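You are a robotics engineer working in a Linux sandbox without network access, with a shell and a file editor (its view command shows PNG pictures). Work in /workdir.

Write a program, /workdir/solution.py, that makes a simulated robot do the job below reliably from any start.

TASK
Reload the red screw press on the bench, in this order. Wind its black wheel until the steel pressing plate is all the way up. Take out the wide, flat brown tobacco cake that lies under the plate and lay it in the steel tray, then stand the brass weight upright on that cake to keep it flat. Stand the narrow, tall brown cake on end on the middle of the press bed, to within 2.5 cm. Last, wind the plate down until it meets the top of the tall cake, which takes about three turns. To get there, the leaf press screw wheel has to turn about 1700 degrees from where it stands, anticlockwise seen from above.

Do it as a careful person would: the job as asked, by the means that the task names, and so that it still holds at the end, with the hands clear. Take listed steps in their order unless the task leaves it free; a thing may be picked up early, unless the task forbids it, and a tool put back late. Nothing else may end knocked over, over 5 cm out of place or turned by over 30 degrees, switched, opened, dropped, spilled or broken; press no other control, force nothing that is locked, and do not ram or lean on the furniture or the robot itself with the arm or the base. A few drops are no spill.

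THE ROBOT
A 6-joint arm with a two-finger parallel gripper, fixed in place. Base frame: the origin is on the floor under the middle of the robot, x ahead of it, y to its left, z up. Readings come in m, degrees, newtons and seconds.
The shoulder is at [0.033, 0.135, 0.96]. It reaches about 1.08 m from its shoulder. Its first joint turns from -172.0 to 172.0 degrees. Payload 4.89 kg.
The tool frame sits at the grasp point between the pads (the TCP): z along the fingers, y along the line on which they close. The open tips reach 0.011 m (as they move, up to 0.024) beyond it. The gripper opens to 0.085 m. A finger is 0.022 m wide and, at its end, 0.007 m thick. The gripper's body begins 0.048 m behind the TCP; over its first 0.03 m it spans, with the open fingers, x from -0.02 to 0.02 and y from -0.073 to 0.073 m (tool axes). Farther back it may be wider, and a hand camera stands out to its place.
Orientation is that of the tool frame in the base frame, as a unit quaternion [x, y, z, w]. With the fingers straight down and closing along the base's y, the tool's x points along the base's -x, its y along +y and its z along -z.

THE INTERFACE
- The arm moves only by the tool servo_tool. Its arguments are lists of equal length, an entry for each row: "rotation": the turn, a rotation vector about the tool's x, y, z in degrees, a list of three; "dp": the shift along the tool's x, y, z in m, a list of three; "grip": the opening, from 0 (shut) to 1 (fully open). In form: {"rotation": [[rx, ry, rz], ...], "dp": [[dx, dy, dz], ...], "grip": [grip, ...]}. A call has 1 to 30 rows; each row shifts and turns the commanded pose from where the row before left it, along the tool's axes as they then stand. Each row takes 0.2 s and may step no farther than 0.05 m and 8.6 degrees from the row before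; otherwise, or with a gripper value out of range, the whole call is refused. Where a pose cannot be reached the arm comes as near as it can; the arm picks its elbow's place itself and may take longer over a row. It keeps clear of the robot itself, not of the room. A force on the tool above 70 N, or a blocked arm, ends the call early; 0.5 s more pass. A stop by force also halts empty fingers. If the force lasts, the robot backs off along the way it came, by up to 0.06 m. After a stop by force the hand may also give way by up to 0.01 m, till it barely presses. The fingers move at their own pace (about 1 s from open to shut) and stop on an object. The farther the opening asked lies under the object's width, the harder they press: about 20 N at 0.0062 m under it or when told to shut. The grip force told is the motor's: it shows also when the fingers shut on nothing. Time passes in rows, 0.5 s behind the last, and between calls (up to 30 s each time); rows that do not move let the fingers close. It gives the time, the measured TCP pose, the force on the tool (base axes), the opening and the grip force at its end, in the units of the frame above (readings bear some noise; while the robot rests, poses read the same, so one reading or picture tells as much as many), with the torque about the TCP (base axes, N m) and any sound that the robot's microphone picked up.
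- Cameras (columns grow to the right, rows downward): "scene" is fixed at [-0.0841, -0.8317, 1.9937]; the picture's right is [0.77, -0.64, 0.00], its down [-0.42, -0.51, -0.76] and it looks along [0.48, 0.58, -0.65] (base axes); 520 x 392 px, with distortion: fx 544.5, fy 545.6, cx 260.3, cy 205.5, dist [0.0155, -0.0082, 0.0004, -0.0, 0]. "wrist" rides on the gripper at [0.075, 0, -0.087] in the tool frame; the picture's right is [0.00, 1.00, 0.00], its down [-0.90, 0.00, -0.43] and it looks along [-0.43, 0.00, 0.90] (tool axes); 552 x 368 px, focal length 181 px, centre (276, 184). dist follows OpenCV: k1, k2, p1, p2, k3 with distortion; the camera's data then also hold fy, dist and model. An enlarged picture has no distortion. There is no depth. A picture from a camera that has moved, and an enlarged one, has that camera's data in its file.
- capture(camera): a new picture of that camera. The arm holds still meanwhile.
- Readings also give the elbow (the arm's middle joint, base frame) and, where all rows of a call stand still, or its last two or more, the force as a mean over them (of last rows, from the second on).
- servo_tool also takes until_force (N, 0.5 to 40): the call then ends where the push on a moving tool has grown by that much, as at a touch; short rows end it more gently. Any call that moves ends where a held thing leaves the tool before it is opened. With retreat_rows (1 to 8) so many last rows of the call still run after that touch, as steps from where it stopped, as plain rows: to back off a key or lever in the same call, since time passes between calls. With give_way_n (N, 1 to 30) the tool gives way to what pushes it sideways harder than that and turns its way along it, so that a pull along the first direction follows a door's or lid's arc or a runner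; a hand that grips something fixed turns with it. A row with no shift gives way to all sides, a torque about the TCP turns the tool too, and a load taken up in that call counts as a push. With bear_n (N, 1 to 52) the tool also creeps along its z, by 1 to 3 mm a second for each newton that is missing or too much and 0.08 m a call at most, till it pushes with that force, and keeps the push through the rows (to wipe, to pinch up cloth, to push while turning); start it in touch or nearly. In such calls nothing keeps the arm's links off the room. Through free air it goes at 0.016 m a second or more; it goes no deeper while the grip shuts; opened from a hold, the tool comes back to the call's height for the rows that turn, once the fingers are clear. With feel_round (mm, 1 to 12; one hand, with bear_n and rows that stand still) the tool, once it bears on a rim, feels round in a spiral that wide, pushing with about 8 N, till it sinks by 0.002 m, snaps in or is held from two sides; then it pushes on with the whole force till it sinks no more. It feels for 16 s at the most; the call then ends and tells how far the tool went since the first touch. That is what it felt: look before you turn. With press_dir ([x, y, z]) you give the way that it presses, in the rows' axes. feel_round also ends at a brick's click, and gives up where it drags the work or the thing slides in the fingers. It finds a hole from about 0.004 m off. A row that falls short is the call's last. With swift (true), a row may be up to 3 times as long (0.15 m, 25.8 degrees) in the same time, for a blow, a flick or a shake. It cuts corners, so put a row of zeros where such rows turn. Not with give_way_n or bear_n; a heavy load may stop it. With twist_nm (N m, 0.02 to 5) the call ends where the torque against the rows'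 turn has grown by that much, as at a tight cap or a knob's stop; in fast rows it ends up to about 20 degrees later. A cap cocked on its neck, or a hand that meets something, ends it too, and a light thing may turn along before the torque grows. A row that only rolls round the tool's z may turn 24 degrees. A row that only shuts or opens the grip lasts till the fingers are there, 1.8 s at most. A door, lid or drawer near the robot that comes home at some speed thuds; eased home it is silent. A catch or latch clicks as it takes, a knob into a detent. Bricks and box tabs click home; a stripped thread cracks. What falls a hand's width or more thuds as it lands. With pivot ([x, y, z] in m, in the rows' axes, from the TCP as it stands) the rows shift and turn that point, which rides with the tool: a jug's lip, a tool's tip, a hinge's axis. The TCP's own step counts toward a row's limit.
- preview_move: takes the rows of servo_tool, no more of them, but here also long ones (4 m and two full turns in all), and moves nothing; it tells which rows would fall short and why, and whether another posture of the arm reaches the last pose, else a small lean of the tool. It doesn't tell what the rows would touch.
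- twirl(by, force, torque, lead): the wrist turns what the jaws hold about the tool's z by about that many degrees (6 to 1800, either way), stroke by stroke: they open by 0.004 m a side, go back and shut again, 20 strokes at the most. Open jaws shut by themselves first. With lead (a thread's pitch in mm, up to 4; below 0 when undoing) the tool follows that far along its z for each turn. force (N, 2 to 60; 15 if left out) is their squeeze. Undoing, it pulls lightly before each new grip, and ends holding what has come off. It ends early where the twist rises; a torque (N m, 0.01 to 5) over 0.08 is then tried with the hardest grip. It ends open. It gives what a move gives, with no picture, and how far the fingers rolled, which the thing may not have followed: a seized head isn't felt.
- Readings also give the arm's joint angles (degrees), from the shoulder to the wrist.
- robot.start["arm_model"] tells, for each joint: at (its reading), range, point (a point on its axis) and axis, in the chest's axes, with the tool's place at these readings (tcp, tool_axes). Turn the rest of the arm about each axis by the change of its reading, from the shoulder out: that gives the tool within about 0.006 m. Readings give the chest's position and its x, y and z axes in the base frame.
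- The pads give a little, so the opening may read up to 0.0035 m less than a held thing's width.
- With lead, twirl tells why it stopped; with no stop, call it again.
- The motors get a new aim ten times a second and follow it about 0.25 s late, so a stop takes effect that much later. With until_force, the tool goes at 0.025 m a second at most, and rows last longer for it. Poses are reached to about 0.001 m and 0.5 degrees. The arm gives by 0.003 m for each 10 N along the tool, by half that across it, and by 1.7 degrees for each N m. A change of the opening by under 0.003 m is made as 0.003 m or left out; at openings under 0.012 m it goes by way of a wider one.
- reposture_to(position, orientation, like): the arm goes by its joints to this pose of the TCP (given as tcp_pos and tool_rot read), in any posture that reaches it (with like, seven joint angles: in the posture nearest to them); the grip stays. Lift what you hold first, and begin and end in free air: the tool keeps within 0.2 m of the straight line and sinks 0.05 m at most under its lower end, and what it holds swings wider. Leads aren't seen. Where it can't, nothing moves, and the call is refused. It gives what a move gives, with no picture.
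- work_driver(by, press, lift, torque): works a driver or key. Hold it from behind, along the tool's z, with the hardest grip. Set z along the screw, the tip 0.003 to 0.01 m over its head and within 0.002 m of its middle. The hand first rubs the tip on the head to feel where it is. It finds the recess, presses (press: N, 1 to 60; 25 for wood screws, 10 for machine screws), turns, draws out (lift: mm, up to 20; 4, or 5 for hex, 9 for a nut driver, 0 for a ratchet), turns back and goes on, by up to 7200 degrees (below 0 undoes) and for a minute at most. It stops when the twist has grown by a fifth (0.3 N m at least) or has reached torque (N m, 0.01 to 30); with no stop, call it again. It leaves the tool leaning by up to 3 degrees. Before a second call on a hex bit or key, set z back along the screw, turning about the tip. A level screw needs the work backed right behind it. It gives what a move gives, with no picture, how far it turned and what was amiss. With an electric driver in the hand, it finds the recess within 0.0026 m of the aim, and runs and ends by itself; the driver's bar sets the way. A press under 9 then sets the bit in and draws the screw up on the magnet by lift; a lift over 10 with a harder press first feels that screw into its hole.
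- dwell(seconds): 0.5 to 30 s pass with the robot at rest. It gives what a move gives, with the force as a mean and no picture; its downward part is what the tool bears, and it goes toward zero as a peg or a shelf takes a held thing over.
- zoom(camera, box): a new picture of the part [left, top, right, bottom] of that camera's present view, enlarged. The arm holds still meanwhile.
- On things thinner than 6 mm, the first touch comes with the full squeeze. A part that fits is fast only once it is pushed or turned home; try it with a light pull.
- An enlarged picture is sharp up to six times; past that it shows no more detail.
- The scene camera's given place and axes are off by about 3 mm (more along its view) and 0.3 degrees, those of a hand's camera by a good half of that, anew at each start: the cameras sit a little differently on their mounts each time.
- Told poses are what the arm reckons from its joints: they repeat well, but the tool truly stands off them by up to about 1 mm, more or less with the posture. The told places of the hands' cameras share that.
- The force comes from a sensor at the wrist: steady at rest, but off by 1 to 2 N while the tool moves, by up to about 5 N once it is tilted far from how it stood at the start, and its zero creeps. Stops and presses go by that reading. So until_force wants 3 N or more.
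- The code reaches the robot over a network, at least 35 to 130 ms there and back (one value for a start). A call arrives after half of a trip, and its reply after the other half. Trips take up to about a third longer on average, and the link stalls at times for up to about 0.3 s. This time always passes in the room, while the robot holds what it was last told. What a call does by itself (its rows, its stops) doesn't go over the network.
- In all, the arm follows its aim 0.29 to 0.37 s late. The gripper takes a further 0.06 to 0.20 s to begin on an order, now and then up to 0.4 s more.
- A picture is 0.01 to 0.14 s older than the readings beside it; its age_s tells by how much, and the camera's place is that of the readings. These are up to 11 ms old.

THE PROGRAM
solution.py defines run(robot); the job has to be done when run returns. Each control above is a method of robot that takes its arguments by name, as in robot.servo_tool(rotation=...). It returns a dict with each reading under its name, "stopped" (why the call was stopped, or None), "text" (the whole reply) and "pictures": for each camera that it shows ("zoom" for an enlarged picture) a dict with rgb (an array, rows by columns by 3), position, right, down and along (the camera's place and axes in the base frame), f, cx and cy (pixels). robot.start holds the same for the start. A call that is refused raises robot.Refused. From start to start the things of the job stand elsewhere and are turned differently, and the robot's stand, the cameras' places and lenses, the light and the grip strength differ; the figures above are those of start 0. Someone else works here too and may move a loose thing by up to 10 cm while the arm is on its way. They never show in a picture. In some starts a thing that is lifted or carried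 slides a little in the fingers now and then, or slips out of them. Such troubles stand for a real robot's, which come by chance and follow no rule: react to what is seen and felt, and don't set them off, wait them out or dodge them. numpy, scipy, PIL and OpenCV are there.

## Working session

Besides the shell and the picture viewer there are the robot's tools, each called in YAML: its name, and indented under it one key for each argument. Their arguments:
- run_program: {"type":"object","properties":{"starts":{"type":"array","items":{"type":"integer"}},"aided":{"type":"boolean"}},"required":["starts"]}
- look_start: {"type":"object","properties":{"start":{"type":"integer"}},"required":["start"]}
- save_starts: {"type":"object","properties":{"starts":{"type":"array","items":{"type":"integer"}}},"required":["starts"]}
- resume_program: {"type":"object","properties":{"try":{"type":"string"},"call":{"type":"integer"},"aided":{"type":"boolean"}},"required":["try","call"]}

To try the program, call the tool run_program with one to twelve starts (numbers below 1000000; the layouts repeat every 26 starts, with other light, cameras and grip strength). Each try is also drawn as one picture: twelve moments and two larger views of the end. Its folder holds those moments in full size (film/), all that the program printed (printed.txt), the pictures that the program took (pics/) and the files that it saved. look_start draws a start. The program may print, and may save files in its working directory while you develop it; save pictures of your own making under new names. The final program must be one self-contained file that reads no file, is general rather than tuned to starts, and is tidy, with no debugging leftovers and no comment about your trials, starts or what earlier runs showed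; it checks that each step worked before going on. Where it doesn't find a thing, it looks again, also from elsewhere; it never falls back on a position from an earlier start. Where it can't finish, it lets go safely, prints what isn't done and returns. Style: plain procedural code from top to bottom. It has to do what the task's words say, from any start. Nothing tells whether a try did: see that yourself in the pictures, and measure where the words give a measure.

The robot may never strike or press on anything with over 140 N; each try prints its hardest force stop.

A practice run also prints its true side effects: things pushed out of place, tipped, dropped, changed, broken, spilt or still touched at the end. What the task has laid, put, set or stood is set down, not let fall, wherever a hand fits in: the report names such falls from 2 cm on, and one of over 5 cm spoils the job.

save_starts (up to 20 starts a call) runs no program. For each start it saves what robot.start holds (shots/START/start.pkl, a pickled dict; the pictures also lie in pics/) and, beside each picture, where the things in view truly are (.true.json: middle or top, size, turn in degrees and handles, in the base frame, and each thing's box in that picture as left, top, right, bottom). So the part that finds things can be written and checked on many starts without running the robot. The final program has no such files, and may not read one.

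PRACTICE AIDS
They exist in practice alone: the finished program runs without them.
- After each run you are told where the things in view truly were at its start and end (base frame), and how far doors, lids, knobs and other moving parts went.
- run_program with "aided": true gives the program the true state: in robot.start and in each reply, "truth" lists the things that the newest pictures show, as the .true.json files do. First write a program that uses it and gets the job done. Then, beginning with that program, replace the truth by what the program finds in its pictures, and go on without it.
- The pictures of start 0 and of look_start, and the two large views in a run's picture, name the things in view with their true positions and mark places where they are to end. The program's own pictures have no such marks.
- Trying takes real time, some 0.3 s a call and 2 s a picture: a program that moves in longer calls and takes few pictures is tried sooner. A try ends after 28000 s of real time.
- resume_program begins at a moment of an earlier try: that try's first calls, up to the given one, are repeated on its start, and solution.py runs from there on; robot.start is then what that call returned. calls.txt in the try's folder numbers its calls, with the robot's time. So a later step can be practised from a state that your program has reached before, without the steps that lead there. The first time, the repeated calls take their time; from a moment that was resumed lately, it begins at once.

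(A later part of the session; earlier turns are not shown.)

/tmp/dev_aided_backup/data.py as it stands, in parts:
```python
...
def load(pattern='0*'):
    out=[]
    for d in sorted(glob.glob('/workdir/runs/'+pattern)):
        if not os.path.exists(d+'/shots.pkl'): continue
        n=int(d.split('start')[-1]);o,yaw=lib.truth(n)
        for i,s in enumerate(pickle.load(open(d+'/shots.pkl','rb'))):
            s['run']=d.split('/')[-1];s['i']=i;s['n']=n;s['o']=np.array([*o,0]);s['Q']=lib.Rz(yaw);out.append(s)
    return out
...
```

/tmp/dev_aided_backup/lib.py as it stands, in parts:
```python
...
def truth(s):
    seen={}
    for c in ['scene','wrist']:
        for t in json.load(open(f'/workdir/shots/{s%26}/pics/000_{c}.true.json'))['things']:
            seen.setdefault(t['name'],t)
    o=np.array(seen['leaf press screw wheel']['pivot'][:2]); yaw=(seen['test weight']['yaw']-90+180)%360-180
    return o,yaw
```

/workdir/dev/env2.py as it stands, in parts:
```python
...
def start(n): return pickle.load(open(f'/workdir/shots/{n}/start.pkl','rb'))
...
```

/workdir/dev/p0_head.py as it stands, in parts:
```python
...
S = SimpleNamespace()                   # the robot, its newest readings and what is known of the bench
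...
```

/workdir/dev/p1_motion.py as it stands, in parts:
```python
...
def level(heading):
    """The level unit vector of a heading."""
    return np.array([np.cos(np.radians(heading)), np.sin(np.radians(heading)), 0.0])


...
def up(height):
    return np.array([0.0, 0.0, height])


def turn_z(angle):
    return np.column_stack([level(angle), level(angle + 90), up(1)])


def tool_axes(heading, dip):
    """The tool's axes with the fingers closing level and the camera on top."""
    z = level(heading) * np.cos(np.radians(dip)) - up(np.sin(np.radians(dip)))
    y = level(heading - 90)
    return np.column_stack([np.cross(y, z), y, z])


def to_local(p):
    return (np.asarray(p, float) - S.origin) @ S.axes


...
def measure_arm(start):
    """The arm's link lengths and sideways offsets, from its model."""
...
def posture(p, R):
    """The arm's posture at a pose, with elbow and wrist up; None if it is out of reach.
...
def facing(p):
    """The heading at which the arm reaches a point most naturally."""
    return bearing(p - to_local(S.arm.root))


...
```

```bash
cd /workdir; cat dev/p3_task.py
```

```text
# ---------------------------------------------------------------- finding things

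def look_from(viewpoint):
    """Takes the hand to a viewpoint. Tells whether there was room for it."""
    p, dip = np.array(viewpoint[0]), viewpoint[1]
    heading, room = best_heading(lambda h: [(p, tool_axes(h, dip))], 0, tips=True)
    if room > 0.003:
        travel(p, tool_axes(heading, dip))
    return room > 0.003


def survey(viewpoint):
    """Looks over the bench from a viewpoint and notes what stands where. Returns the things that were seen."""
    if not look_from(viewpoint):
        return []
    view = look()
    if S.bench_yellow is None:
        bench = np.array([(x, y, BENCH_Z) for x in np.arange(-0.2, -0.11, 0.01) for y in np.arange(-0.2, 0.2, 0.02)])
        S.bench_yellow = np.median(sample(view.yellow, project(view, bench)[0]))
    sight_tray(view)
    return [thing for thing in THINGS if sight(view, thing)]


def look_at(thing, within):
    """Looks closely for a thing round the place where it was last known to be."""
    foot = S.foot[thing.name]
    return sight(look(foot + up(thing.height / 2), within + 0.03), thing, foot, within)


def find(thing):
    """Where a thing stands now: seen from where the hand is, or else from one viewpoint after another."""
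    close = thing.name in S.foot and np.linalg.norm(S.foot[thing.name] - aimed_pose()[0]) < 0.23
    if close and look_at(thing, 0.11):
        return S.foot[thing.name]
    for viewpoint in VIEWPOINTS * 2:
        if thing in survey(viewpoint):
            return S.foot[thing.name]
    raise GiveUp(f"the {thing.name} is not to be seen")


def find_tray():
    for viewpoint in VIEWPOINTS * 2:
        if S.tray is None:
            survey(viewpoint)
    if S.tray is None:
        raise GiveUp("the tray is not to be seen")


def measure_plate():
    """The height of the plate's underside, seen from the front."""
    for viewpoint in (FRONT, OVERVIEW, FRONT):
        if look_from(viewpoint):
            view = look(up(0.88), 0.13)
            height = plate_height(view)
            log_plate(height)
            if height is not None:
                S.plate_z = height
                if confirm_press(view):
                    return plate_height(view) or height
    raise GiveUp("the plate is not to be seen")


def face_press():
    """Swings the arm round to the press, then turns its wrist over so that the hand's camera is on top."""
    root, heading, (p, R) = to_local(S.arm.root), facing(up(1)), aimed_pose()
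    bearings = bearing(p - root) + np.linspace(0, 1, 6) * wrap(heading - bearing(p - root))
    stopped = follow(through([(root + 0.38 * level(b) + up(0.34), tool_axes(b + 160, 90)) for b in bearings], 0.04))
    for height in () if stopped else (0.33, 0.28, 0.38):
        p, R = root + 0.46 * level(heading) + up(height), tool_axes(heading, 20)
        try:
            S.now = S.robot.reposture_to(position=to_base(p).tolist(), like=posture(p, R)[0].tolist(),
                                         orientation=Rotation.from_matrix(S.axes @ R).as_quat().tolist())
        except S.robot.Refused:
            log("reposture refused")
            continue
        note_aim(*tool_pose())
        if not S.now["stopped"]:
            note_aim(p, R)
            return settle()
    raise GiveUp("the arm could not be brought round to the press")


def find_press():
    """Finds the press in the room, brings the arm round to face it and fixes the working frame on it."""
    pictures = S.robot.start["pictures"]
    sightings = [search_press(view_of(pictures[name])) for name in ("scene", "wrist")]
    p, R = aimed_pose()
    for roll in (50, -50):
        if max(share for _, share in sightings) < 0.5:
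            move(p, turn_z(roll) @ R)
            sightings.append(search_press(look()))
            move(p, R)
    log("sightings", sightings)
    pose, share = max(sightings, key=lambda sighting: sighting[1])
    if share < 0.2:
        raise GiveUp("the press is not to be seen")
    shift_frame(*pose)
    face_press()
    for dip, aside in ((20, 0), (30, 15), (30, -15)):
        move(aimed_pose()[0], tool_axes(facing(up(1)) + aside, dip))
        pose, share = search_press(look())
        log("lookout", pose, share)
        if share > 0.4:
            shift_frame(*pose)
            if confirm_press(look(up(0.98), 0.22)):
                return
    raise GiveUp("the press is not where it seemed to be")


# ---------------------------------------------------------------- handling the loose things

def grasp_pose(thing, foot, heading, dip, rise=0.0):
    """The pose in which the pads hold an upright thing by its sides: low down, or by `rise` higher."""
    drop = tip_reach(2 * thing.radius) * np.sin(np.radians(dip)) + 0.011 * np.cos(np.radians(dip))
    return foot + up(drop + thing.grip_z + rise) - 0.006 * level(heading), tool_axes(heading, dip)


def holding_pose(foot, heading):
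    """The pose in which the held thing stands on `foot`."""
    R = aimed_pose()[1]
    R = turn_z(heading - bearing(R[:, 2])) @ R
    return foot - R @ S.held_foot, R


def backed(pose, distance):
    """The pose drawn back along the fingers, on a way that curves a little upward."""
    return pose[0] - distance * pose[1][:, 2] + up(2.2 * distance ** 2), pose[1]


def heading_at(thing, foot, pose_for, gap):
    """The best heading for taking or leaving a thing at a place, and the room that the hand has there."""
    around = 0 if on_bed(foot) and foot[0] > DOORSTEP[0] + 0.012 else facing(foot)
    return best_heading(lambda h: [backed(pose_for(h), d) for d in (0, 0.02, 0.04, 0.065, 0.09)], around,
                        ignore=thing, gap=gap)


def plan_grasp(thing, goal, dips):
    """A grasp that has room both where the thing stands and at its goal, or None."""
    foot, best = S.foot[thing.name], (0.002, None)
    for rise, dip in [(rise, dip) for rise in (0, 0.012)[:1 + (thing is not FLAT)] for dip in dips]:
        heading, room = heading_at(thing, foot, lambda h: grasp_pose(thing, foot, h, dip, rise), FULL_GAP)
        if room > best[0]:
            room = min(room, heading_at(thing, goal, lambda h: grasp_pose(thing, goal, h, dip, rise), loose_gap(thing))[1])
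        if room > best[0]:
            best = room, grasp_pose(thing, foot, heading, dip, rise)
            log("plan", thing.name, foot, "heading %.0f dip %d rise %.3f room %.4f" % (heading, dip, rise, room))
        if best[0] > 0.005:
            break
    return best[1]


def loose_gap(thing):
    return 2 * thing.radius + 0.016


def holding(thing):
    return abs(S.now["finger_gap"] - (2 * thing.radius - 0.001)) < 0.005


def pick(thing, grasp):
    """Grips a thing, looking on the way whether it is still in its place. Tells whether it is in the hand."""
    planned, R = S.foot[thing.name], grasp[1]
    travel(*backed(grasp, 0.09))
    for distance in (0.05, 0):
        if not look_at(thing, 0.025) or np.linalg.norm(S.foot[thing.name] - planned) > 0.007:
            break
        p = grasp[0] + S.foot[thing.name] - planned
        options = dict(step=0.02) if distance else dict(step=0.005, until_force=6)
        if move(*backed((p, R), distance), **options) and np.linalg.norm(aimed_pose()[0] - p) > 0.007:
            break
    else:
        set_gap(0)
        log("gap", S.now["finger_gap"], S.now["grip_force"], force())
        if holding(thing):
            S.held, S.held_foot = thing, (S.foot.pop(thing.name) - aimed_pose()[0]) @ R
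            return True
        set_gap(FULL_GAP)
    move(*backed(grasp, 0.09))
    return False


def carry(thing, route):
    """Moves the held thing along a route. Tells whether it is still in the hand."""
    stopped = follow(through(route, 0.015))
    if stopped or not holding(thing): log("carry", S.now["finger_gap"], force(), stopped)
    return not stopped and holding(thing)


def carry_over(thing, goal, heading):
    """Carries the held thing to a place over `goal`, as low as the things on the way allow."""
    (p, R), end = aimed_pose(), holding_pose(goal, heading)
    routes = []
    for height in (0.8685, 0.885, 0.9):
        z = height + end[0][2] - goal[2]
        first, last = np.r_[p[:2], z], np.r_[end[0][:2], z]
        routes.append([(first, R), (last, end[1])])
        for x in (-0.12, -0.16):
            routes.append([(first, R), (np.r_[min(x, first[0]), first[1:]], R),
                           (np.r_[min(x, last[0]), last[1:]], end[1]), (last, end[1])])
    route, room = roomiest(routes, 0.006, skip=1, gap=2 * thing.radius, load=thing)
    log("carry_over", len(route), route[0][0][2], "%.4f" % room)
    if room < 0.001:
        raise GiveUp(f"there is no clear way for the {thing.name}")
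    return carry(thing, route)


def set_down():
    """Lowers the held thing until it stands on what is under it."""
    p, R = aimed_pose()
    foot = p + R @ S.held_foot
    expected = p[2] - foot[2] + ground(S.held, foot[:2])
    for _ in range(4):
        z = aimed_pose()[0][2]
        if z > expected + 0.012:
            touched = move(np.r_[p[:2], expected + 0.01], step=0.003, until_force=4)
        else:
            touched = move(np.r_[p[:2], min(z, expected) - 0.012], step=0.0012, until_force=3)
        reached = aimed_pose()[0][2]
        log("lower %.4f" % (reached - expected), bool(touched), force(), S.now["finger_gap"])
        if touched and (reached < expected + 0.003 or reached > z - 0.002) or not holding(S.held):
            return


def let_go():
    """Opens the fingers and draws the hand clear."""
    thing, (p, R) = S.held, aimed_pose()
    foot = p + R @ S.held_foot
    S.held, S.foot[thing.name] = None, np.r_[foot[:2], ground(thing, foot[:2])]
    gap = loose_gap(thing)
    set_gap(gap)
    steeper = R @ Rotation.from_euler("y", -20, degrees=True).as_matrix()
    routes = [[backed((p, axes), 0.035), backed((p, axes), 0.09)] for axes in (R, steeper)]
    route, _ = roomiest(routes, min(0.01, clearance(p, R, gap, thing) - 0.001), gap=gap, ignore=thing)
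    follow(through(route, 0.015))
    set_gap(FULL_GAP)
    settle()


def goal_heading(thing, goal):
    heading, room = heading_at(thing, goal, lambda h: holding_pose(goal, h), loose_gap(thing))
    if room < 0:
        raise GiveUp(f"there is no room to set the {thing.name} down")
    return heading


def shuttle(thing, goal):
    """Moves a cake along the bed, under the plate, with the hand nearly level. Tells whether it was in reach."""
    grasp = plan_grasp(thing, goal, [LOW_DIP])
    if grasp is not None and pick(thing, grasp):
        lifted = aimed_pose()[0] + up(0.005), grasp[1]
        if carry(thing, [lifted, holding_pose(goal + up(0.005), goal_heading(thing, goal))]):
            set_down()
        let_go()
    return grasp is not None


def transfer(thing, goal, goal_anew=None):
    """Takes a thing from open ground to `goal`, which `goal_anew` finds again from close by."""
    grasp = plan_grasp(thing, goal, [thing.dip + more for more in (0, 8, -6, 16, 24)])
    if grasp is None:
        raise GiveUp(f"there is no room for the hand at the {thing.name}")
    if not pick(thing, grasp):
        return
    heading, kept = goal_heading(thing, goal), True
    if goal_anew is not None:
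        kept = carry_over(thing, goal - 0.115 * level(heading), heading)
        goal = goal_anew() if kept else None
    if goal is not None and carry_over(thing, goal, goal_heading(thing, goal)) or goal is None and kept:
        set_down()
    let_go()


def drag_forward():
    """Draws the flat cake forward with the shut fingertips on its top, where it lies too deep to be gripped."""
    def poses(start, end, over):
        """The tips go `over` the cake's top; the hand lies as flat as it must under the plate and rises outside."""
        tips = np.linspace(start, end, 2 + int(np.linalg.norm(np.subtract(end, start)) / 0.004))
        axes = [tool_axes(0, np.interp(x, (-0.07, -0.02), (26, 8.7 if over > 0 else 10.5))) for x, _ in tips]
        return [(np.r_[tip, BED_Z + FLAT.height + over] - R @ [-0.011, 0, tip_reach(0)], R) for tip, R in zip(tips, axes)]

    foot = S.foot[FLAT.name]
    y = np.clip(foot[1], -0.072, 0.072)
    way_in = poses((-0.085, y), (-0.01, y), 0.003)
    travel(*way_in[0])
    set_gap(0)
    follow(way_in)
    settle()
    st = follow(poses((-0.01, y), (min(foot[0], 0.039), y), 0.003), until_force=8)
    log("drag in", tool_pose()[0], bool(st), force(), foot)
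    p, R = aimed_pose()
    tip, shift = (p + R @ [-0.011, 0, tip_reach(0)])[:2] + [0.002 * bool(st), 0], DOORSTEP + [0.006, 0, 0] - foot
    way_out = poses(tip, tip + shift[:2], -0.003)
    follow(line(aimed_pose(), way_out[0], 0.002) + way_out)
    log("drag end", tool_pose()[0], force())
    lifted = way_out[-1][0] + up(0.01), way_out[-1][1]
    follow(through([lifted, backed(lifted, 0.04)], 0.005))
    set_gap(FULL_GAP)
    S.foot[FLAT.name] = foot + shift


def tray_spot():
    """The place for the flat cake: on the tray's middle line, toward its nearer end."""
    return np.r_[S.tray[:2], TRAY_FLOOR_Z] - 0.02 * level(S.tray[2])


def on_bed(foot):
    return abs(foot[2] - BED_Z) < 0.001


def unload_flat_cake():
    def tray_spot_anew():
        return tray_spot() if sight_tray(look(tray_spot(), 0.2)) else None

    for _ in range(14):
        foot = find(FLAT)
        if beyond_tray(foot) < 0.007 - FLAT.radius:
            return
        if not on_bed(foot) or foot[0] < DOORSTEP[0] + 0.012:
            transfer(FLAT, tray_spot(), tray_spot_anew)
        elif not shuttle(FLAT, DOORSTEP):
            drag_forward()
    raise GiveUp("the flat cake could not be brought into the tray")


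def cake_top():
    return S.foot[FLAT.name] + up(FLAT.height)


def place_weight():
    def cake_top_anew():
        return cake_top() if look_at(FLAT, 0.11) else None

    for _ in range(12):
        if np.linalg.norm(find(WEIGHT) - cake_top()) < 0.012:
            return
        transfer(WEIGHT, cake_top(), cake_top_anew)
    raise GiveUp("the weight could not be stood on the flat cake")


def load_tall_cake():
    for _ in range(14):
        foot = find(TALL)
        if np.linalg.norm(foot - up(BED_Z)) < 0.012:
            return
        if not on_bed(foot):
            transfer(TALL, DOORSTEP)
        elif not shuttle(TALL, up(BED_Z)):
            break
    raise GiveUp("the tall cake could not be stood on the middle of the bed")


# ---------------------------------------------------------------- winding

def find_handle():
    """The angle at which the handle stands."""
    for aside, height in ((0, 1.25), (20, 1.22), (-20, 1.28)):
        heading = facing(up(1)) + aside
        travel(up(height) - 0.2 * level(heading), tool_axes(heading, CRANK_DIP))
        angle = handle_bearing(look(up(1.14), 0.12))
        log_handle(angle)
        if angle is not None:
            return angle
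    raise GiveUp("the wheel's handle is not to be seen")


def crank(way, free_turn, most_turn):
    """Cranks the wheel (way 1: anticlockwise), slowly after `free_turn`. Tells whether it came to resist."""
    first = angle = find_handle()
    heading = facing(up(1))
    R = tool_axes(heading, CRANK_DIP)

    def spot(at):
        # The handle rolls to and fro along the pads as the wheel goes round, and the hand allows for that.
        roll = HANDLE_R * np.cos(np.radians(at - heading)) - 0.002
        return up(CRANK_Z) + WHEEL_R * level(at) + roll * level(heading)

    def turn(by, step, **options):
        nonlocal angle
        angles = np.linspace(angle, angle + way * by, int(np.ceil(by / step)) + 1)[1:]
        stopped = follow([(spot(a), R) for a in angles], **options)
        passed = angle + way * np.arange(by, -10, -0.25)
        angle = min(passed, key=lambda a: np.linalg.norm(spot(a) - aimed_pose()[0]))
        F = force() - unloaded
        log("turn %.1f wheel %s Ft %.1f Fr %.1f" % (way * (angle - first), wheel_now(), -way * F @ level(angle + 90), F @ level(angle)), bool(stopped), S.now["finger_gap"], S.now["grip_force"])
        return stopped

    move(spot(angle) - 0.06 * R[:, 2], R)
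    settle()
    unloaded = force()
    if not move(spot(angle), step=0.012, until_force=10):
        set_gap(0)
    blocked = False
    for _ in range(70):
        turned = way * (angle - first)
        if blocked or turned >= most_turn or abs(S.now["finger_gap"] - 2 * HANDLE_R) > 0.006:
            break
        if turned < free_turn - 1:
            if turn(min(300, 80 + turned, free_turn - turned), 12):
                free_turn = 0
        elif turn(45, 3, until_force=14):
            for _ in range(4):
                turn(1.5, 1.5)
                blocked = -way * (force() - unloaded) @ level(angle + 90) > 12
                if blocked:
                    break
    set_gap(0.05)
    p = aimed_pose()[0]
    move(p - (0.15 + p @ level(heading)) * level(heading) + up(0.02))
    settle()
    log("released", wheel_now())
    return blocked


def wind_plate(target):
    """Winds the plate to the height at which it meets resistance, and checks by sight that it is there."""
    height = measure_plate()
    way = 1 if target > height - 0.004 and target >= PLATE_UP_Z else -1
    for _ in range(3):
        turn = way * (target - height) / PITCH * 360
        blocked = crank(way, turn - 130, turn + 200)
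        S.plate_z = target
        height = measure_plate()
        if blocked and abs(height - target) < 0.004:
            S.plate_z = target
            return
        if blocked or way * (height - target) > 0.004:
            break
    raise GiveUp(f"the plate stands {abs(height - target) * 1000:.0f} mm from where it should stop")


# ---------------------------------------------------------------- the job

def raise_plate():
    find_press()
    find_tray()
    wind_plate(PLATE_UP_Z)


def lower_plate():
    for _ in range(3):
        look_from(FRONT)
        if look_at(TALL, 0.02) and np.linalg.norm(S.foot[TALL.name] - up(BED_Z)) < 0.018:
            return wind_plate(BED_Z + TALL.height)
        load_tall_cake()
    raise GiveUp("the tall cake is not under the plate")


def check_tray():
    """Looks at the tray once more and, if need be, puts cake and weight right."""
    cake = S.foot[FLAT.name]
    look_from((cake - 0.14 * level(facing(cake)) + up(0.13), 45))
    unload_flat_cake()
    place_weight()


def release():
    """Sets down whatever is in the hand, or else just opens it."""
    if S.held is None:
        set_gap(FULL_GAP)
    else:
        set_down()
        let_go()


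def begin(robot):
    S.robot, S.now, S.origin, S.axes = robot, robot.start, np.zeros(3), np.eye(3)
    S.grip, S.held, S.tray, S.foot, S.bench_yellow = 1.0, None, None, {}, None
    S.plate_z = PLATE_UP_Z - PITCH * TURN_UP / 360
    S.arm = measure_arm(robot.start)
    p, R = tool_pose()
    note_aim(p, R)
    wrist = robot.start["pictures"]["wrist"]
    S.camera = SimpleNamespace(place=(wrist["position"] - p) @ R, f=wrist["f"], frame=np.array(wrist["rgb"].shape[1::-1]),
                               axes=R.T @ np.column_stack([wrist["right"], wrist["down"], wrist["along"]]))


def run(robot):
    begin(robot)
    steps = [("wind the plate up", raise_plate), ("lay the flat cake in the tray", unload_flat_cake),
             ("stand the weight on it", place_weight), ("stand the tall cake on the bed", load_tall_cake),
             ("wind the plate down", lower_plate), ("check the tray", check_tray)]
    for k, (_, step) in enumerate(steps):
        try:
            log("STEP", _)
            step()
        except (GiveUp, robot.Refused) as reason:
            print(f"Stopped: {reason}. Not done: {', '.join(name for name, _ in steps[k:])}.")
            try:
                release()
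            except robot.Refused as refusal:
                print(f"The hand could not let go: {refusal}")
            return
    print("The press is reloaded.")
```

```bash
cd /workdir; cat dev/p9_dev.py dev/build.sh dev/rep.sh dev/mkexp.py dev/env2.py dev/ed.py dev/fake.py
```

```text
# ================= development harness =================
import pickle, time, copy
np.set_printoptions(precision=4, suppress=True, linewidth=200)
D = SimpleNamespace(truth={}, shots=[], label="", rel=None)
def log(*a):
    print("[%.1f]" % S.now.get("time_s", 0), *a)
def true_foot(name):
    t = D.truth.get(name)
    if t is None: return None
    p = to_local(t["centre"]); p[2] = t["foot_top_z"][0]; return p
def log_sight(thing, best):
    t = true_foot(thing.name)
    if best[1] is None: log("  miss", thing.name, "" if t is None else t.round(3))
    else: log("  seen", thing.name, best[1].round(3), np.round(best[2:], 2), "" if t is None else "err %s%s" % (((best[1] - t) * 1000).round(1), " BAD" * bool(np.linalg.norm(best[1] - t) > 0.009)))
def wheel_now(): return D.truth.get("leaf press screw wheel", {}).get("now")
def log_plate(h): log("  plate", h, "" if wheel_now() is None or h is None else "err %.1f" % (1000 * (h - PLATE_UP_Z + wheel_now() / 360 * PITCH)))
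def log_handle(a): log("  handle", a, "" if wheel_now() is None or a is None else "err %.1f" % wrap(a - 1710 + wheel_now()))
def log_tray(pose, vis, share, seen): log("  tray", pose.round(3), "%.2f %.2f" % (vis, share), seen)
def absorb(r):
    for t in r.get("truth", []) or []:
        n = t["name"]
        if "cake" in n: n = "flat cake" if max(t["size"]) > 0.05 else "tall cake"
        elif "weight" in n: n = "weight"
        elif "tray" in n: n = "tray" if "centre" in t else "traytop"
        old = D.truth.get(n); D.truth[n] = t
        if n in ("flat cake", "tall cake", "weight", "traytop", "tray") and old is not None:
            k = "centre" if "centre" in t else "top"
            if getattr(S, "held", None) is not None and S.held.name == n and "tcp_pos" in r:
                Rt = Rotation.from_quat(r["tool_rot"]).as_matrix(); rel = (np.array(t[k]) - r["tcp_pos"]) @ Rt
                if D.rel is None or np.linalg.norm(rel - D.rel[0]) > 0.002 or abs(t["tilt"] - D.rel[1]) > 2:
                    print("      inhand", n, rel * 1000, "tilt", t["tilt"], "at", to_local(t[k]), "gap", r["finger_gap"], "t", r["time_s"]); D.rel = rel, t["tilt"]
            elif np.linalg.norm(np.subtract(old[k], t[k])) > 0.0025 or abs(old.get("tilt", 0) - t.get("tilt", 0)) > 3:
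                print("      truth", n, to_local(old[k]), "->", to_local(t[k]), "tilt", t.get("tilt"), "yaw", t.get("yaw"), "tcp", to_local(r["tcp_pos"]) if "tcp_pos" in r else None)
    for c, p in r.get("pictures", {}).items():
        q = dict(p); q["rgb"] = cv2.imencode(".png", p["rgb"])[1]
        D.shots.append(dict(label="%.1f" % r.get("time_s", 0), state={k: copy.deepcopy(v) for k, v in vars(S).items() if k not in ("robot", "now")}, tool=(r.get("tcp_pos"), r.get("tool_rot")), call=getattr(getattr(D, "proxy", None), "n", 0), cam=c, pic=q, truth=dict(D.truth), frame=(S.origin.copy(), S.axes.copy()), gap=S.now.get("finger_gap") if hasattr(S, "now") else None))
class Proxy:
    def __init__(self, robot): self.r = robot; self.start = robot.start; self.Refused = robot.Refused; self.n = 0
    def __getattr__(self, name):
        def call(**kw):
            if self.n > 700 or S.now.get("time_s", 0) > 1200: raise SystemExit("watchdog")
            if getattr(S, "held", None) is None: D.rel = None
            r = getattr(self.r, name)(**kw); self.n += 1
            if r.get("stopped") and "changed by as much" not in r["stopped"]: print("   call", self.n, name, "STOP", r["stopped"], r.get("contact_force"))
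            for l in r["text"].split("\n"):
                if "sound" in l or "heard" in l: print("   call", self.n, l)
            absorb(r); return r
        return call
real_run = run
def run(robot):
    P = Proxy(robot); D.proxy = P
    import builtins
    out = open("log.txt", "w")
    def to_file(*a):
        builtins.print(*a, file=out, flush=True); s = " ".join(map(str, a))
        if any(k in s for k in ("Stopped", "reloaded", "could not")): builtins.print(s, "t", S.now.get("time_s"), "calls", P.n)
    globals()["print"] = to_file
    S.origin, S.axes, S.now = np.zeros(3), np.eye(3), robot.start
    absorb(robot.start)
    try: real_run(P)
    finally: pickle.dump(D.shots, open("shots.pkl", "wb"))
cd /workdir; cat dev/p0_head.py dev/p1_motion.py dev/p2_vision.py dev/p3_task.py dev/p9_dev.py > solution.py; python3 -m pyflakes solution.py 2>/dev/null || python3 -m py_compile solution.py
cd /workdir; grep -E "truth|BAD|STOP|inhand|heard|sound|travel|carry |drag|Stopped|reloaded|refused|lower 0.0[01][2-9]|erect|lying" runs/$1_start*/log.txt | grep -vE "inhand (flat|tall) cake \[ *-?[0-7]\..*tilt 0|inhand weight \[ *[1-4]\..*tilt 0" | cut -c10-230 | sed 's/log.txt: */ /; s/; the commanded pose is now the measured one//'
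"""python3 dev/mkexp.py RUN CALL EXPERIMENT.py: builds a solution.py for resume_program; the experiment defines run()."""
import sys,pickle,base64
run,call,exp=sys.argv[1],int(sys.argv[2]),sys.argv[3]
src=''.join(open('/workdir/dev/'+f).read() for f in ['p0_head.py','p1_motion.py','p2_vision.py','p3_task.py'])
shots=pickle.load(open(f'/workdir/runs/{run}/shots.pkl','rb'))
later=[s for s in shots if s['call']>=call and 'state' in s and 'arm' in s['state']]
s=later[0] if later else shots[-1]
print('state from call',s['call'],'t',s['label'],'held',s['state'].get('held'),s['state'].get('foot'))
blob=base64.b64encode(pickle.dumps(s['state'])).decode()
src+=f'''
def resume(robot):
    import pickle, base64
    vars(S).update(pickle.loads(base64.b64decode("{blob}")))
    S.robot, S.now = robot, robot.start
    if S.held is not None: S.held = [t for t in THINGS if t.name == S.held.name][0]
    S.grip = min(1.0, robot.start["finger_gap"] / FULL_GAP) if robot.start["grip_force"] < 5 else 0.0
    note_aim(*tool_pose())
'''+open(exp).read()+open('/workdir/dev/p9_dev.py').read()
open('/workdir/solution.py','w').write(src)
import sys,time;sys.path.insert(0,'/workdir/dev')
from data import *
exec(''.join(open('/workdir/dev/'+f).read() for f in ['p0_head.py','p1_motion.py','p2_vision.py','p3_task.py']))
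np.set_printoptions(precision=4,suppress=True,linewidth=200)
def log(*a): pass
log_tray=log_plate=log_handle=log
def log_sight(t,b): S.last=b
def start(n): return pickle.load(open(f'/workdir/shots/{n}/start.pkl','rb'))
def pic(s): q=dict(s['pic']);q['rgb']=rgb(s);return q
def draw(view,parts,im=None,col=(0,255,0)):
    im=view.picture['rgb'].copy() if im is None else im
    for p in parts: cv2.polylines(im,[np.round(np.clip(silhouette(view,p),-2e3,2e3)*16).astype(np.int32)],True,col,1,cv2.LINE_AA,4)
    return im
def restore(s):
    import copy
    vars(S).update(copy.deepcopy(s['state']))
    if getattr(S,'held',None) is not None: S.held=[t for t in THINGS if t.name==S.held.name][0]
    S.now=dict(finger_gap=s['gap'])
def sub(f,a,b):
    f='/workdir/dev/'+f;s=open(f).read(); assert s.count(a)==1,(f,a,s.count(a)); open(f,'w').write(s.replace(a,b))
def block(f,first,nxt,new):
    f='/workdir/dev/'+f;s=open(f).read();a=s.index(first);b=s.index(nxt,a+1);open(f,'w').write(s[:a]+new+s[b:])
"""Plans the handling with ideal sight and a stand-in robot, with the things moved about."""
exec(open('/workdir/dev/env2.py').read())
LOG=[]
def log(*a): LOG.append(' '.join(map(str,a)))
def wheel_now(): return None
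class Refused(Exception): pass
class W: pass
def support(name,xy):
    if name=='weight' and np.linalg.norm(xy-W.foot['flat cake'][:2])<.03: return W.foot['flat cake'][2]+.024
    if np.all(np.abs(xy)<[.09,.15]): return .85
    if np.all(np.abs(xy-W.tray[:2])<[.1,.07]): return .824
    return .82
def valid(t,xy,z):
    if z==.85:
        return np.all(np.abs(xy)<[.09-.008,.15-t.radius]) and all(np.linalg.norm(xy-[0,y])>t.radius+.013 for y in(-.128,.128))
    p=np.array([[*xy,.83]])
    if box_distance(p,BASE)[0]<t.radius or xy[0]<-.33+t.radius or any(box_distance(p,b)[0]<t.radius for b in FURNITURE[1:]): return False
    o=np.abs(xy-W.tray[:2])-[.1,.07]
    if corner_distance(o[0],o[1])<t.radius: return False
    return all(np.linalg.norm(xy-W.foot[u.name][:2])>t.radius+u.radius+.002 for u in THINGS if u is not t)
class Fake:
    Refused=Refused
    def __init__(s): s.gap=.085;s.held=None;s.n=0;s.room=1
    def rep(s,stop=None):
        return dict(time_s=0,tcp_pos=to_base(s.p).tolist(),tool_rot=Rotation.from_matrix(S.axes@s.R).as_quat().tolist(),contact_force=[0,0,0],finger_gap=s.gap,grip_force=0,stopped=stop,text='')
    def servo_tool(s,dp,rotation,grip,until_force=None):
        assert 1<=len(dp)<=30;s.n+=1
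        for d,r,g in zip(dp,rotation,grip):
            assert np.linalg.norm(d)<=.05 and np.linalg.norm(r)<=8.6 and 0<=g<=1
            s.p=s.p+s.R@d;s.R=s.R@Rotation.from_rotvec(r,degrees=True).as_matrix()
            if g>0: s.held=None;s.gap=g*.085
            elif s.held is None:
                s.gap=0
                for t in THINGS:
                    if np.linalg.norm((W.foot[t.name]-s.p)[:2])<.015: s.held=t;s.gap=2*t.radius-.001;s.rel=(W.foot[t.name]-s.p)@s.R
            if s.held:
                f=W.foot[s.held.name]=s.p+s.R@s.rel;pen=support(s.held.name,f[:2])-f[2]
                if pen>1e-5 and until_force: s.p[2]+=pen;f[2]+=pen;return s.rep("changed by as much; on the row's line")
            if posture(s.p,s.R) is None: W.notes.append('unreachable %s'%s.p)
        for t in THINGS:
            if t.name in W.moves and np.linalg.norm(s.p-W.foot[t.name])<.125 and S.target is t:
                for k in range(50):
                    f=W.foot[t.name];xy=f[:2]+W.moves[t.name]*level(W.rng.uniform(0,360))[:2]
                    if valid(t,xy,f[2]): W.foot[t.name]=np.r_[xy,f[2]];W.notes.append('%s->%s'%(t.name,xy.round(3)));break
                del W.moves[t.name]
        return s.rep()
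def look(around=None,size=.1): return None
def visible(f):
    p,R=tool_pose();c=((f-p)@R-OFF)@CAM
    return c[2]>0 and abs(c[0]/c[2])<1.4 and abs(c[1]/c[2])<.95
def sight(view,thing,near=up(0),within=1.0):
    f=W.foot[thing.name];ok=visible(f) and np.linalg.norm((f-near)[:2])<within
    if ok: S.foot[thing.name]=np.r_[f[:2],ground(thing,f[:2])]
    return ok
def sight_tray(view): S.tray=W.tray.copy();return True
_pick=pick
def pick(t,g): S.target=t;return _pick(t,g)
def drag_forward():
    W.notes.append('DRAG');W.foot['flat cake'][0]=-.014;look_from(FRONT)
_st=start(0);_w=_st['pictures']['wrist'];_Rt=Rotation.from_quat(_st['tool_rot']).as_matrix();CAM=_Rt.T@np.column_stack([_w['right'],_w['down'],_w['along']]);OFF=(_w['position']-_st['tcp_pos'])@_Rt
def trial(n,seed,dist):
    LOG.clear();o,yaw=lib.truth(n);S.origin=np.array([*o,0]);S.axes=turn_z(yaw);S.arm=measure_arm(start(n))
    W.rng=np.random.default_rng(seed);W.notes=[];W.tray=np.array([-.03,-.27,0])
    W.foot={'flat cake':up(.85),'tall cake':np.array([-.22,.02,.82]),'weight':np.array([-.23,-.13,.82])}
    W.moves={THINGS[seed%3].name:dist} if dist else {}
    S.robot=r=Fake();S.grip,S.held,S.tray,S.foot,S.bench_yellow,S.plate_z,S.target=1.,None,W.tray.copy(),{k:v.copy() for k,v in W.foot.items()},0,PLATE_UP_Z,None
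    r.p,r.R=np.array(FRONT[0]),tool_axes(0,18);S.now=r.rep();note_aim(r.p,r.R)
    try:
        unload_flat_cake();place_weight();load_tall_cake();look_from(FRONT)
        for a,h in ((0,1.25),): hd=facing(up(1));travel(up(h)-.2*level(hd),tool_axes(hd,20))
        look_from(FRONT);check_tray();res='ok'
    except GiveUp as e: res='GIVEUP '+str(e)
    return res,r.n,W.notes
def job(a):
    res=trial(*a);w=[l for l in LOG if l.startswith('travel')]
    return a,res,w,LOG[-3:]
if __name__=='__main__':
    from multiprocessing import Pool
    dist=float(sys.argv[1]);k=int(sys.argv[2]);L=[0,1,2,3,4,5,8,9,11,15,17]
    bad=0;N=0
    with Pool(2) as P:
        for a,res,w,tail in P.imap(job,[(n,s+100*n*3,dist) for n in L for s in range(k)]):
            N+=1;bad+=res[0]!='ok'
            if res[0]!='ok' or not dist or any('unreach' in x for x in res[2]): print(a,res,w,tail if res[0]!='ok' else '',flush=True)
    print(bad,'of',N)
```

```bash
cd /workdir; cat dev/data.py dev/lib.py | head -80; cat runs/022_start34/log.txt; cat runs/022_start34/calls.txt; ls runs/022_start34 runs/022_start34/film; python3 - <<'E'
import pickle,numpy as np
np.set_printoptions(precision=3,suppress=True,linewidth=200)
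for n in (34,8,31,0):
    s=pickle.load(open(f'/workdir/shots/{n}/start.pkl','rb'))
    print(n,{k:v for k,v in s.items() if k not in('pictures','text','arm_model','truth')})
    if n in(34,): print(s['arm_model'])
E
```

```text
import pickle,cv2,glob,numpy as np,sys,os
sys.path.insert(0,'/workdir/dev');import lib
def load(pattern='0*'):
    out=[]
    for d in sorted(glob.glob('/workdir/runs/'+pattern)):
        if not os.path.exists(d+'/shots.pkl'): continue
        n=int(d.split('start')[-1]);o,yaw=lib.truth(n)
        for i,s in enumerate(pickle.load(open(d+'/shots.pkl','rb'))):
            s['run']=d.split('/')[-1];s['i']=i;s['n']=n;s['o']=np.array([*o,0]);s['Q']=lib.Rz(yaw);out.append(s)
    return out
def rgb(s): return cv2.imdecode(s['pic']['rgb'],1)
def sheet(ims,cols,w=552,h=368,names=None,path='/workdir/pics/s.png'):
    W=np.zeros((h*((len(ims)+cols-1)//cols),w*cols,3),np.uint8)
    for i,im in enumerate(ims):
        if im.ndim==2: im=np.dstack([im]*3)
        im=cv2.resize(im,(w,h),interpolation=cv2.INTER_AREA)
        if names: cv2.putText(im,str(names[i]),(2,12),0,0.42,(0,255,0),1)
        W[(i//cols)*h:(i//cols+1)*h,(i%cols)*w:(i%cols+1)*w]=im
    cv2.imwrite(path,W[...,::-1])
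import numpy as np, json, pickle, cv2
from PIL import Image
np.set_printoptions(precision=4,suppress=True,linewidth=200)
def loadpic(path):
    d=json.load(open(path[:-4]+'.json'))
    for k in ('position','right','down','along'): d[k]=np.array(d[k],float)
    d['rgb']=np.array(Image.open(path).convert('RGB'))
    return d
def Rz(deg):
    a=np.radians(deg);c,s=np.cos(a),np.sin(a)
    return np.array([[c,-s,0],[s,c,0],[0,0,1.]])
def ray(p,u,v):
    d=p['along']+p['right']*(u-p['cx'])/p['f']+p['down']*(v-p['cy'])/p.get('fy',p['f'])
    return d/np.linalg.norm(d)
def proj(p,X):
    d=np.asarray(X,float)-p['position']; z=d@p['along']
    return np.stack([p['cx']+p['f']*(d@p['right'])/z, p['cy']+p.get('fy',p['f'])*(d@p['down'])/z],-1)
def local(p,o,yaw):
    q=dict(p);R=Rz(-yaw)
    q['position']=R@(p['position']-np.array([o[0],o[1],0]))
    for k in ('right','down','along'): q[k]=R@p[k]
    return q
def tri(obs):
    A=np.zeros((3,3));b=np.zeros(3)
    for p,u,v in obs:
        d=ray(p,u,v);M=np.eye(3)-np.outer(d,d);A+=M;b+=M@p['position']
    X=np.linalg.solve(A,b)
    return X,[float(np.round(np.linalg.norm(proj(p,X)-[u,v]),1)) for p,u,v in obs]
def onz(p,u,v,z):
    d=ray(p,u,v);return p['position']+d*(z-p['position'][2])/d[2]
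def truth(s):
    seen={}
    for c in ['scene','wrist']:
        for t in json.load(open(f'/workdir/shots/{s%26}/pics/000_{c}.true.json'))['things']:
            seen.setdefault(t['name'],t)
    o=np.array(seen['leaf press screw wheel']['pivot'][:2]); yaw=(seen['test weight']['yaw']-90+180)%360-180
    return o,yaw
[0.0] STEP wind the plate up
[0.0] sightings [(array([  0.2803,  -0.7774, -90.5307]), np.float64(0.75)), (array([  0.282 ,  -0.7822, -90.3259]), np.float64(0.6944444444444444))]
[7.2] reposture refused
[7.2] reposture refused
[7.2] reposture refused
Stopped: the arm could not be brought round to the press. Not done: wind the plate up, lay the flat cake in the tray, stand the weight on it, stand the tall cake on the bed, wind the plate down, check the tray.
1 7.2 s servo_tool
2 8.3 s servo_tool
runs/022_start34:
calls.txt
film
film.png
log.txt
pics
printed.txt
shots.pkl
solution.py

runs/022_start34/film:
00_0s.png
01_0s.png
02_0s.png
03_7s.png
04_7s.png
05_7s.png
06_7s.png
07_7s.png
08_7s.png
09_8s.png
10_8s.png
11_8s.png
34 {'stopped': None, 'time_s': 0.0, 'tcp_pos': [0.422, -0.2169, 1.2642], 'tool_rot': [0.0, 1.0, 0.0, 0.0], 'contact_force': [0.0, 0.0, 0.0], 'ft_torque': [0.0, 0.0, 0.0], 'finger_gap': 0.0851, 'grip_force': 0.0, 'joint angles': [-49.5, -9.6, 0.0, 80.7, 71.1, 90.0, -49.5], 'elbow': [0.0189, 0.0579, 1.379], 'chest position': [-0.0, 0.0, 0.96], 'chest axes': [[1.0, 0.0, 0.0], [0.0, 1.0, 0.0], [0.0, 0.0, 1.0]]}
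{'at': [-49.46, -9.59, 0.0, 80.69, 71.12, 90.0, -49.47], 'range': [[-170.0, 170.0], [-95.0, 112.0], [0.0, 0.0], [2.0, 164.0], [-66.0, 273.0], [-170.0, 170.0], [-175.0, 175.0]], 'point': [[0.06, 0.0, 0.0], [0.1649, 0.0897, 0.0], [0.1649, 0.0897, 0.0], [0.0193, 0.0584, 0.4191], [0.2603, -0.2234, 0.5461], [0.3568, -0.1409, 0.5461], [0.4219, -0.2169, 0.4461]], 'axis': [[0.0, 0.0, 1.0], [0.7599, 0.65, 0.0], [0.0, 0.0, 0.0], [0.7599, 0.65, 0.0], [-0.7599, -0.65, 0.0], [-0.65, 0.7599, -0.0004], [0.0002, -0.0003, -1.0]], 'slides': [False, False, False, False, False, False, False], 'tcp': [0.4219, -0.217, 0.304], 'tool_axes': [[-1.0, -0.0003, -0.0002], [-0.0003, 1.0, -0.0003], [0.0002, -0.0003, -1.0]]}
8 {'stopped': None, 'time_s': 0.0, 'tcp_pos': [0.4949, 0.0178, 1.2299], 'tool_rot': [0.001, 1.0, -0.001, 0.0], 'contact_force': [0.0, 0.0, 0.0], 'ft_torque': [0.0, 0.0, 0.0], 'finger_gap': 0.0853, 'grip_force': 0.2, 'joint angles': [-15.5, -9.0, 0.0, 85.4, 76.4, 90.1, -15.5], 'elbow': [-0.002, 0.0248, 1.3799], 'chest position': [0.0, 0.0, 0.9599], 'chest axes': [[1.0, 0.0, 0.0], [0.0, 1.0, 0.0], [0.0, 0.0, 1.0]]}
31 {'stopped': None, 'time_s': 0.0, 'tcp_pos': [-0.0798, 0.3792, 1.3108], 'tool_rot': [0.003, 1.0, -0.001, -0.001], 'contact_force': [0.0, 0.0, 0.0], 'ft_torque': [0.0, 0.0, 0.0], 'finger_gap': 0.0853, 'grip_force': 0.1, 'joint angles': [90.8, -9.4, 0.0, 73.2, 63.6, 89.9, 91.2], 'elbow': [0.0541, -0.0702, 1.3789], 'chest position': [-0.0001, 0.0001, 0.96], 'chest axes': [[1.0, 0.0, 0.0], [0.0, 1.0, 0.0], [0.0, 0.0, 1.0]]}
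0 {'stopped': None, 'time_s': 0.0, 'tcp_pos': [0.337, 0.1928, 1.3399], 'tool_rot': [0.0, 1.0, 0.0, 0.0], 'contact_force': [0.0, 0.0, 0.0], 'ft_torque': [0.0, 0.0, 0.0], 'finger_gap': 0.0851, 'grip_force': 0.0, 'joint angles': [11.4, -16.2, 0.0, 73.2, 56.9, 90.0, 11.5], 'elbow': [-0.0583, -0.017, 1.368], 'chest position': [0.0, 0.0, 0.9601], 'chest axes': [[1.0, 0.0, 0.0], [0.0, 1.0, 0.0], [0.0, 0.0, 1.0]]}
```

look_start:
  start: 34

```text
time_s: 0.0
tcp_pos: [0.422, -0.2169, 1.2642]
tool_rot: [0.0, 1.0, 0.0, 0.0]
contact_force: [0.0, 0.0, 0.0]
ft_torque: [0.0, 0.0, 0.0]
finger_gap: 0.0851
grip_force: 0.0
joint angles: [-49.5, -9.6, 0.0, 80.7, 71.1, 90.0, -49.5]
elbow: [0.0189, 0.0579, 1.379]
chest position: [-0.0, 0.0, 0.96]
chest axes: [[1.0, 0.0, 0.0], [0.0, 1.0, 0.0], [0.0, 0.0, 1.0]]
pictures: runs/023_start34/pics/000_scene.png, runs/023_start34/pics/000_wrist.png
```

View /workdir/runs/022_start34/film/11_8s.png

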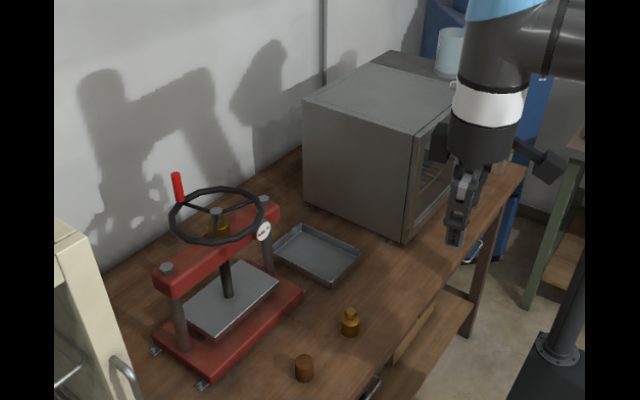

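```bash
cd /workdir; python3 - <<'E'
exec(open('/workdir/dev/env2.py').read())
for n in range(26):
    o,yaw=lib.truth(n);s=start(n);S.origin=np.array([*o,0]);S.axes=turn_z(yaw);S.arm=measure_arm(s)
    root=to_local(S.arm.root);h=facing(up(1))
    p,R=root + 0.46 * level(h) + up(0.33), tool_axes(h, 20)
    print(n,o.round(2),round(yaw),'root',root.round(3),S.arm.root.round(3),'head base %.0f'%(h+yaw),'j',posture(p,R)[0].round(0),'start',s['joint angles'])
E
cat runs/022_start34/printed.txt; cat dev/x6.py
```

```text
0 [ 0.78 -0.12] 0 root [-0.72  0.12  0.96] [0.06 0.   0.96] head base -9 j [-45. -20.   0.  95. -40. -57. -14.] start [11.4, -16.2, 0.0, 73.2, 56.9, 90.0, 11.5]
1 [0.83 0.23] 0 root [-0.77 -0.23  0.96] [0.06 0.   0.96] head base 17 j [-19. -20.   0.  95. -40. -57. -14.] start [43.2, -15.4, 0.0, 77.3, 61.9, 89.9, 43.2]
2 [ 0.68 -0.35] -45 root [-0.688 -0.187  0.96 ] [0.06 0.   0.96] head base -30 j [-65. -20.   0.  95. -40. -57. -14.] start [-62.6, -15.6, 0.0, 72.0, 56.4, 90.0, -62.6]
3 [0.73 0.33] 0 root [-0.67 -0.33  0.96] [0.06 0.   0.96] head base 26 j [ -9. -20.   0.  95. -40. -57. -14.] start [-31.0, -20.4, 0.0, 83.1, 62.7, 90.0, -31.0]
4 [0.78 0.08] 0 root [-0.72 -0.08  0.96] [0.06 0.   0.96] head base 6 j [-29. -20.   0.  95. -40. -57. -14.] start [-18.2, -10.6, 0.0, 81.5, 70.9, 90.0, -18.1]
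5 [0.32 0.71] 45 root [-0.687 -0.322  0.96 ] [0.06 0.   0.96] head base 70 j [ 35. -20.   0.  95. -40. -57. -14.] start [46.3, -6.5, 0.0, 78.1, 71.7, 90.0, 46.3]
6 [0.78 0.08] 0 root [-0.72 -0.08  0.96] [ 0.06 -0.    0.96] head base 6 j [-29. -20.   0.  95. -40. -57. -14.] start [-0.1, -11.7, 0.0, 82.2, 70.7, 90.0, -0.2]
7 [0.78 0.08] 0 root [-0.72 -0.08  0.96] [0.06 0.   0.96] head base 6 j [-29. -20.   0.  95. -40. -57. -14.] start [-2.6, -12.2, 0.0, 82.8, 70.5, 90.0, -2.7]
8 [ 0.28 -0.78] -90 root [-0.78 -0.22  0.96] [0.06 0.   0.96] head base -74 j [-109.  -20.    0.   95.  -40.  -57.  -14.] start [-15.5, -9.0, 0.0, 85.4, 76.4, 90.1, -15.5]
9 [ 0.68 -0.28] -45 root [-0.638 -0.238  0.96 ] [0.06 0.   0.96] head base -25 j [-60. -20.   0.  95. -40. -57. -14.] start [-5.5, -15.9, 0.0, 70.4, 54.5, 89.9, -5.5]
10 [ 0.68 -0.35] -45 root [-0.688 -0.187  0.96 ] [0.06 0.   0.96] head base -30 j [-65. -20.   0.  95. -40. -57. -14.] start [-72.9, -14.0, 0.0, 69.5, 55.4, 90.0, -72.9]
11 [ 0.61 -0.42] -45 root [-0.687 -0.088  0.96 ] [0.06 0.   0.96] head base -38 j [-73. -20.   0.  95. -40. -57. -14.] start [-38.2, -17.6, 0.0, 74.7, 57.2, 90.0, -38.2]
12 [0.73 0.33] 0 root [-0.67 -0.33  0.96] [0.06 0.   0.96] head base 26 j [ -9. -20.   0.  95. -40. -57. -14.] start [-12.8, -9.5, 0.0, 80.7, 71.3, 90.0, -12.8]
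13 [ 0.68 -0.35] -45 root [-0.688 -0.187  0.96 ] [0.06 0.   0.96] head base -30 j [-65. -20.   0.  95. -40. -57. -14.] start [-8.1, -20.6, 0.0, 84.3, 63.7, 90.0, -8.1]
14 [ 0.78 -0.12] 0 root [-0.72  0.12  0.96] [ 0.06 -0.    0.96] head base -9 j [-45. -20.   0.  95. -40. -57. -14.] start [16.7, -10.2, 0.0, 71.0, 60.8, 90.0, 16.6]
15 [0.39 0.64] 45 root [-0.687 -0.222  0.96 ] [0.06 0.   0.96] head base 63 j [ 28. -20.   0.  95. -40. -57. -14.] start [-6.4, -9.3, 0.0, 80.4, 71.2, 90.0, -6.5]
16 [ 0.68 -0.28] -45 root [-0.638 -0.238  0.96 ] [0.06 0.   0.96] head base -25 j [-60. -20.   0.  95. -40. -57. -14.] start [4.1, -8.0, 0.0, 79.4, 71.4, 90.0, 4.1]
17 [0.42 0.68] 45 root [-0.737 -0.223  0.96 ] [0.06 0.   0.96] head base 62 j [ 27. -20.   0.  95. -40. -57. -14.] start [48.6, -13.2, 0.0, 71.9, 58.8, 90.0, 48.8]
18 [0.83 0.23] 0 root [-0.77 -0.23  0.96] [ 0.06 -0.    0.96] head base 17 j [-19. -20.   0.  95. -40. -57. -14.] start [-48.7, -9.0, 0.0, 80.2, 71.2, 90.0, -48.8]
19 [0.32 0.71] 45 root [-0.687 -0.322  0.96 ] [0.06 0.   0.96] head base 70 j [ 35. -20.   0.  95. -40. -57. -14.] start [13.8, -9.7, 0.0, 69.3, 59.6, 90.0, 13.8]
20 [0.73 0.33] 0 root [-0.67 -0.33  0.96] [0.06 0.   0.96] head base 26 j [ -9. -20.   0.  95. -40. -57. -14.] start [-14.3, -10.6, 0.0, 81.5, 70.9, 90.1, -14.3]
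21 [ 0.68 -0.35] -45 root [-0.688 -0.187  0.96 ] [0.06 0.   0.96] head base -30 j [-65. -20.   0.  95. -40. -57. -14.] start [-60.4, -18.4, 0.0, 80.3, 61.9, 90.0, -60.3]
22 [ 0.68 -0.28] -45 root [-0.638 -0.238  0.96 ] [0.06 0.   0.96] head base -25 j [-60. -20.   0.  95. -40. -57. -14.] start [-89.2, -5.4, 0.0, 77.1, 71.7, 90.0, -89.2]
23 [ 0.28 -0.78] -90 root [-0.78 -0.22  0.96] [0.06 0.   0.96] head base -74 j [-109.  -20.    0.   95.  -40.  -57.  -14.] start [-63.5, -12.3, 0.0, 63.1, 50.8, 90.0, -63.6]
24 [ 0.68 -0.35] -45 root [-0.688 -0.187  0.96 ] [0.06 0.   0.96] head base -30 j [-65. -20.   0.  95. -40. -57. -14.] start [-22.9, -19.3, 0.0, 79.5, 60.2, 90.0, -22.9]
25 [0.32 0.71] 45 root [-0.688 -0.323  0.96 ] [ 0.06 -0.    0.96] head base 70 j [ 35. -20.   0.  95. -40. -57. -14.] start [40.9, -15.7, 0.0, 77.8, 62.0, 90.0, 40.9]
Stopped: the arm could not be brought round to the press. Not done: wind the plate up, lay the flat cake in the tray, stand the weight on it, stand the tall cake on the bed, wind the plate down, check the tray. t 7.2 calls 1
def run(robot):
    resume(robot)
    def pose(x, y, over):
        R = tool_axes(0, np.interp(x, [-0.07, -0.02], [26, 10.5 - 450 * max(over, 0)]))
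        return np.array([x, y, BED_Z + FLAT.height + over]) - R @ [-0.011, 0, tip_reach(0)], R
    foot = np.array([0.052, -0.036, 0.85]); S.foot[FLAT.name] = foot
    x, y = 0.037, foot[1]
    travel(*pose(-0.08, y, 0.004))
    set_gap(0)
    follow([pose(a, y, 0.004) for a in np.linspace(-0.08, -0.01, 8)])
    settle(); un = force()
    st = move(*pose(x, y, 0.004), step=0.004, until_force=8)
    log("in", tool_pose()[0], aimed_pose()[0], st, force() - un)
    for over in (0.002, 0.001, 0, -0.001, -0.002, -0.003):
        move(*pose(x, y, over)); log("press", over, tool_pose()[0], force() - un, S.now["ft_torque"])
    for k in range(1, 12):
        move(*pose(x - 0.008 * k, y, -0.003), step=0.004); log("drag", x - 0.008 * k, tool_pose()[0], force() - un, to_local(D.truth["flat cake"]["centre"]), D.truth["flat cake"]["tilt"])
        if k in (1, 5): S.robot.zoom(camera="scene", box=[150, 100, 400, 290])
```

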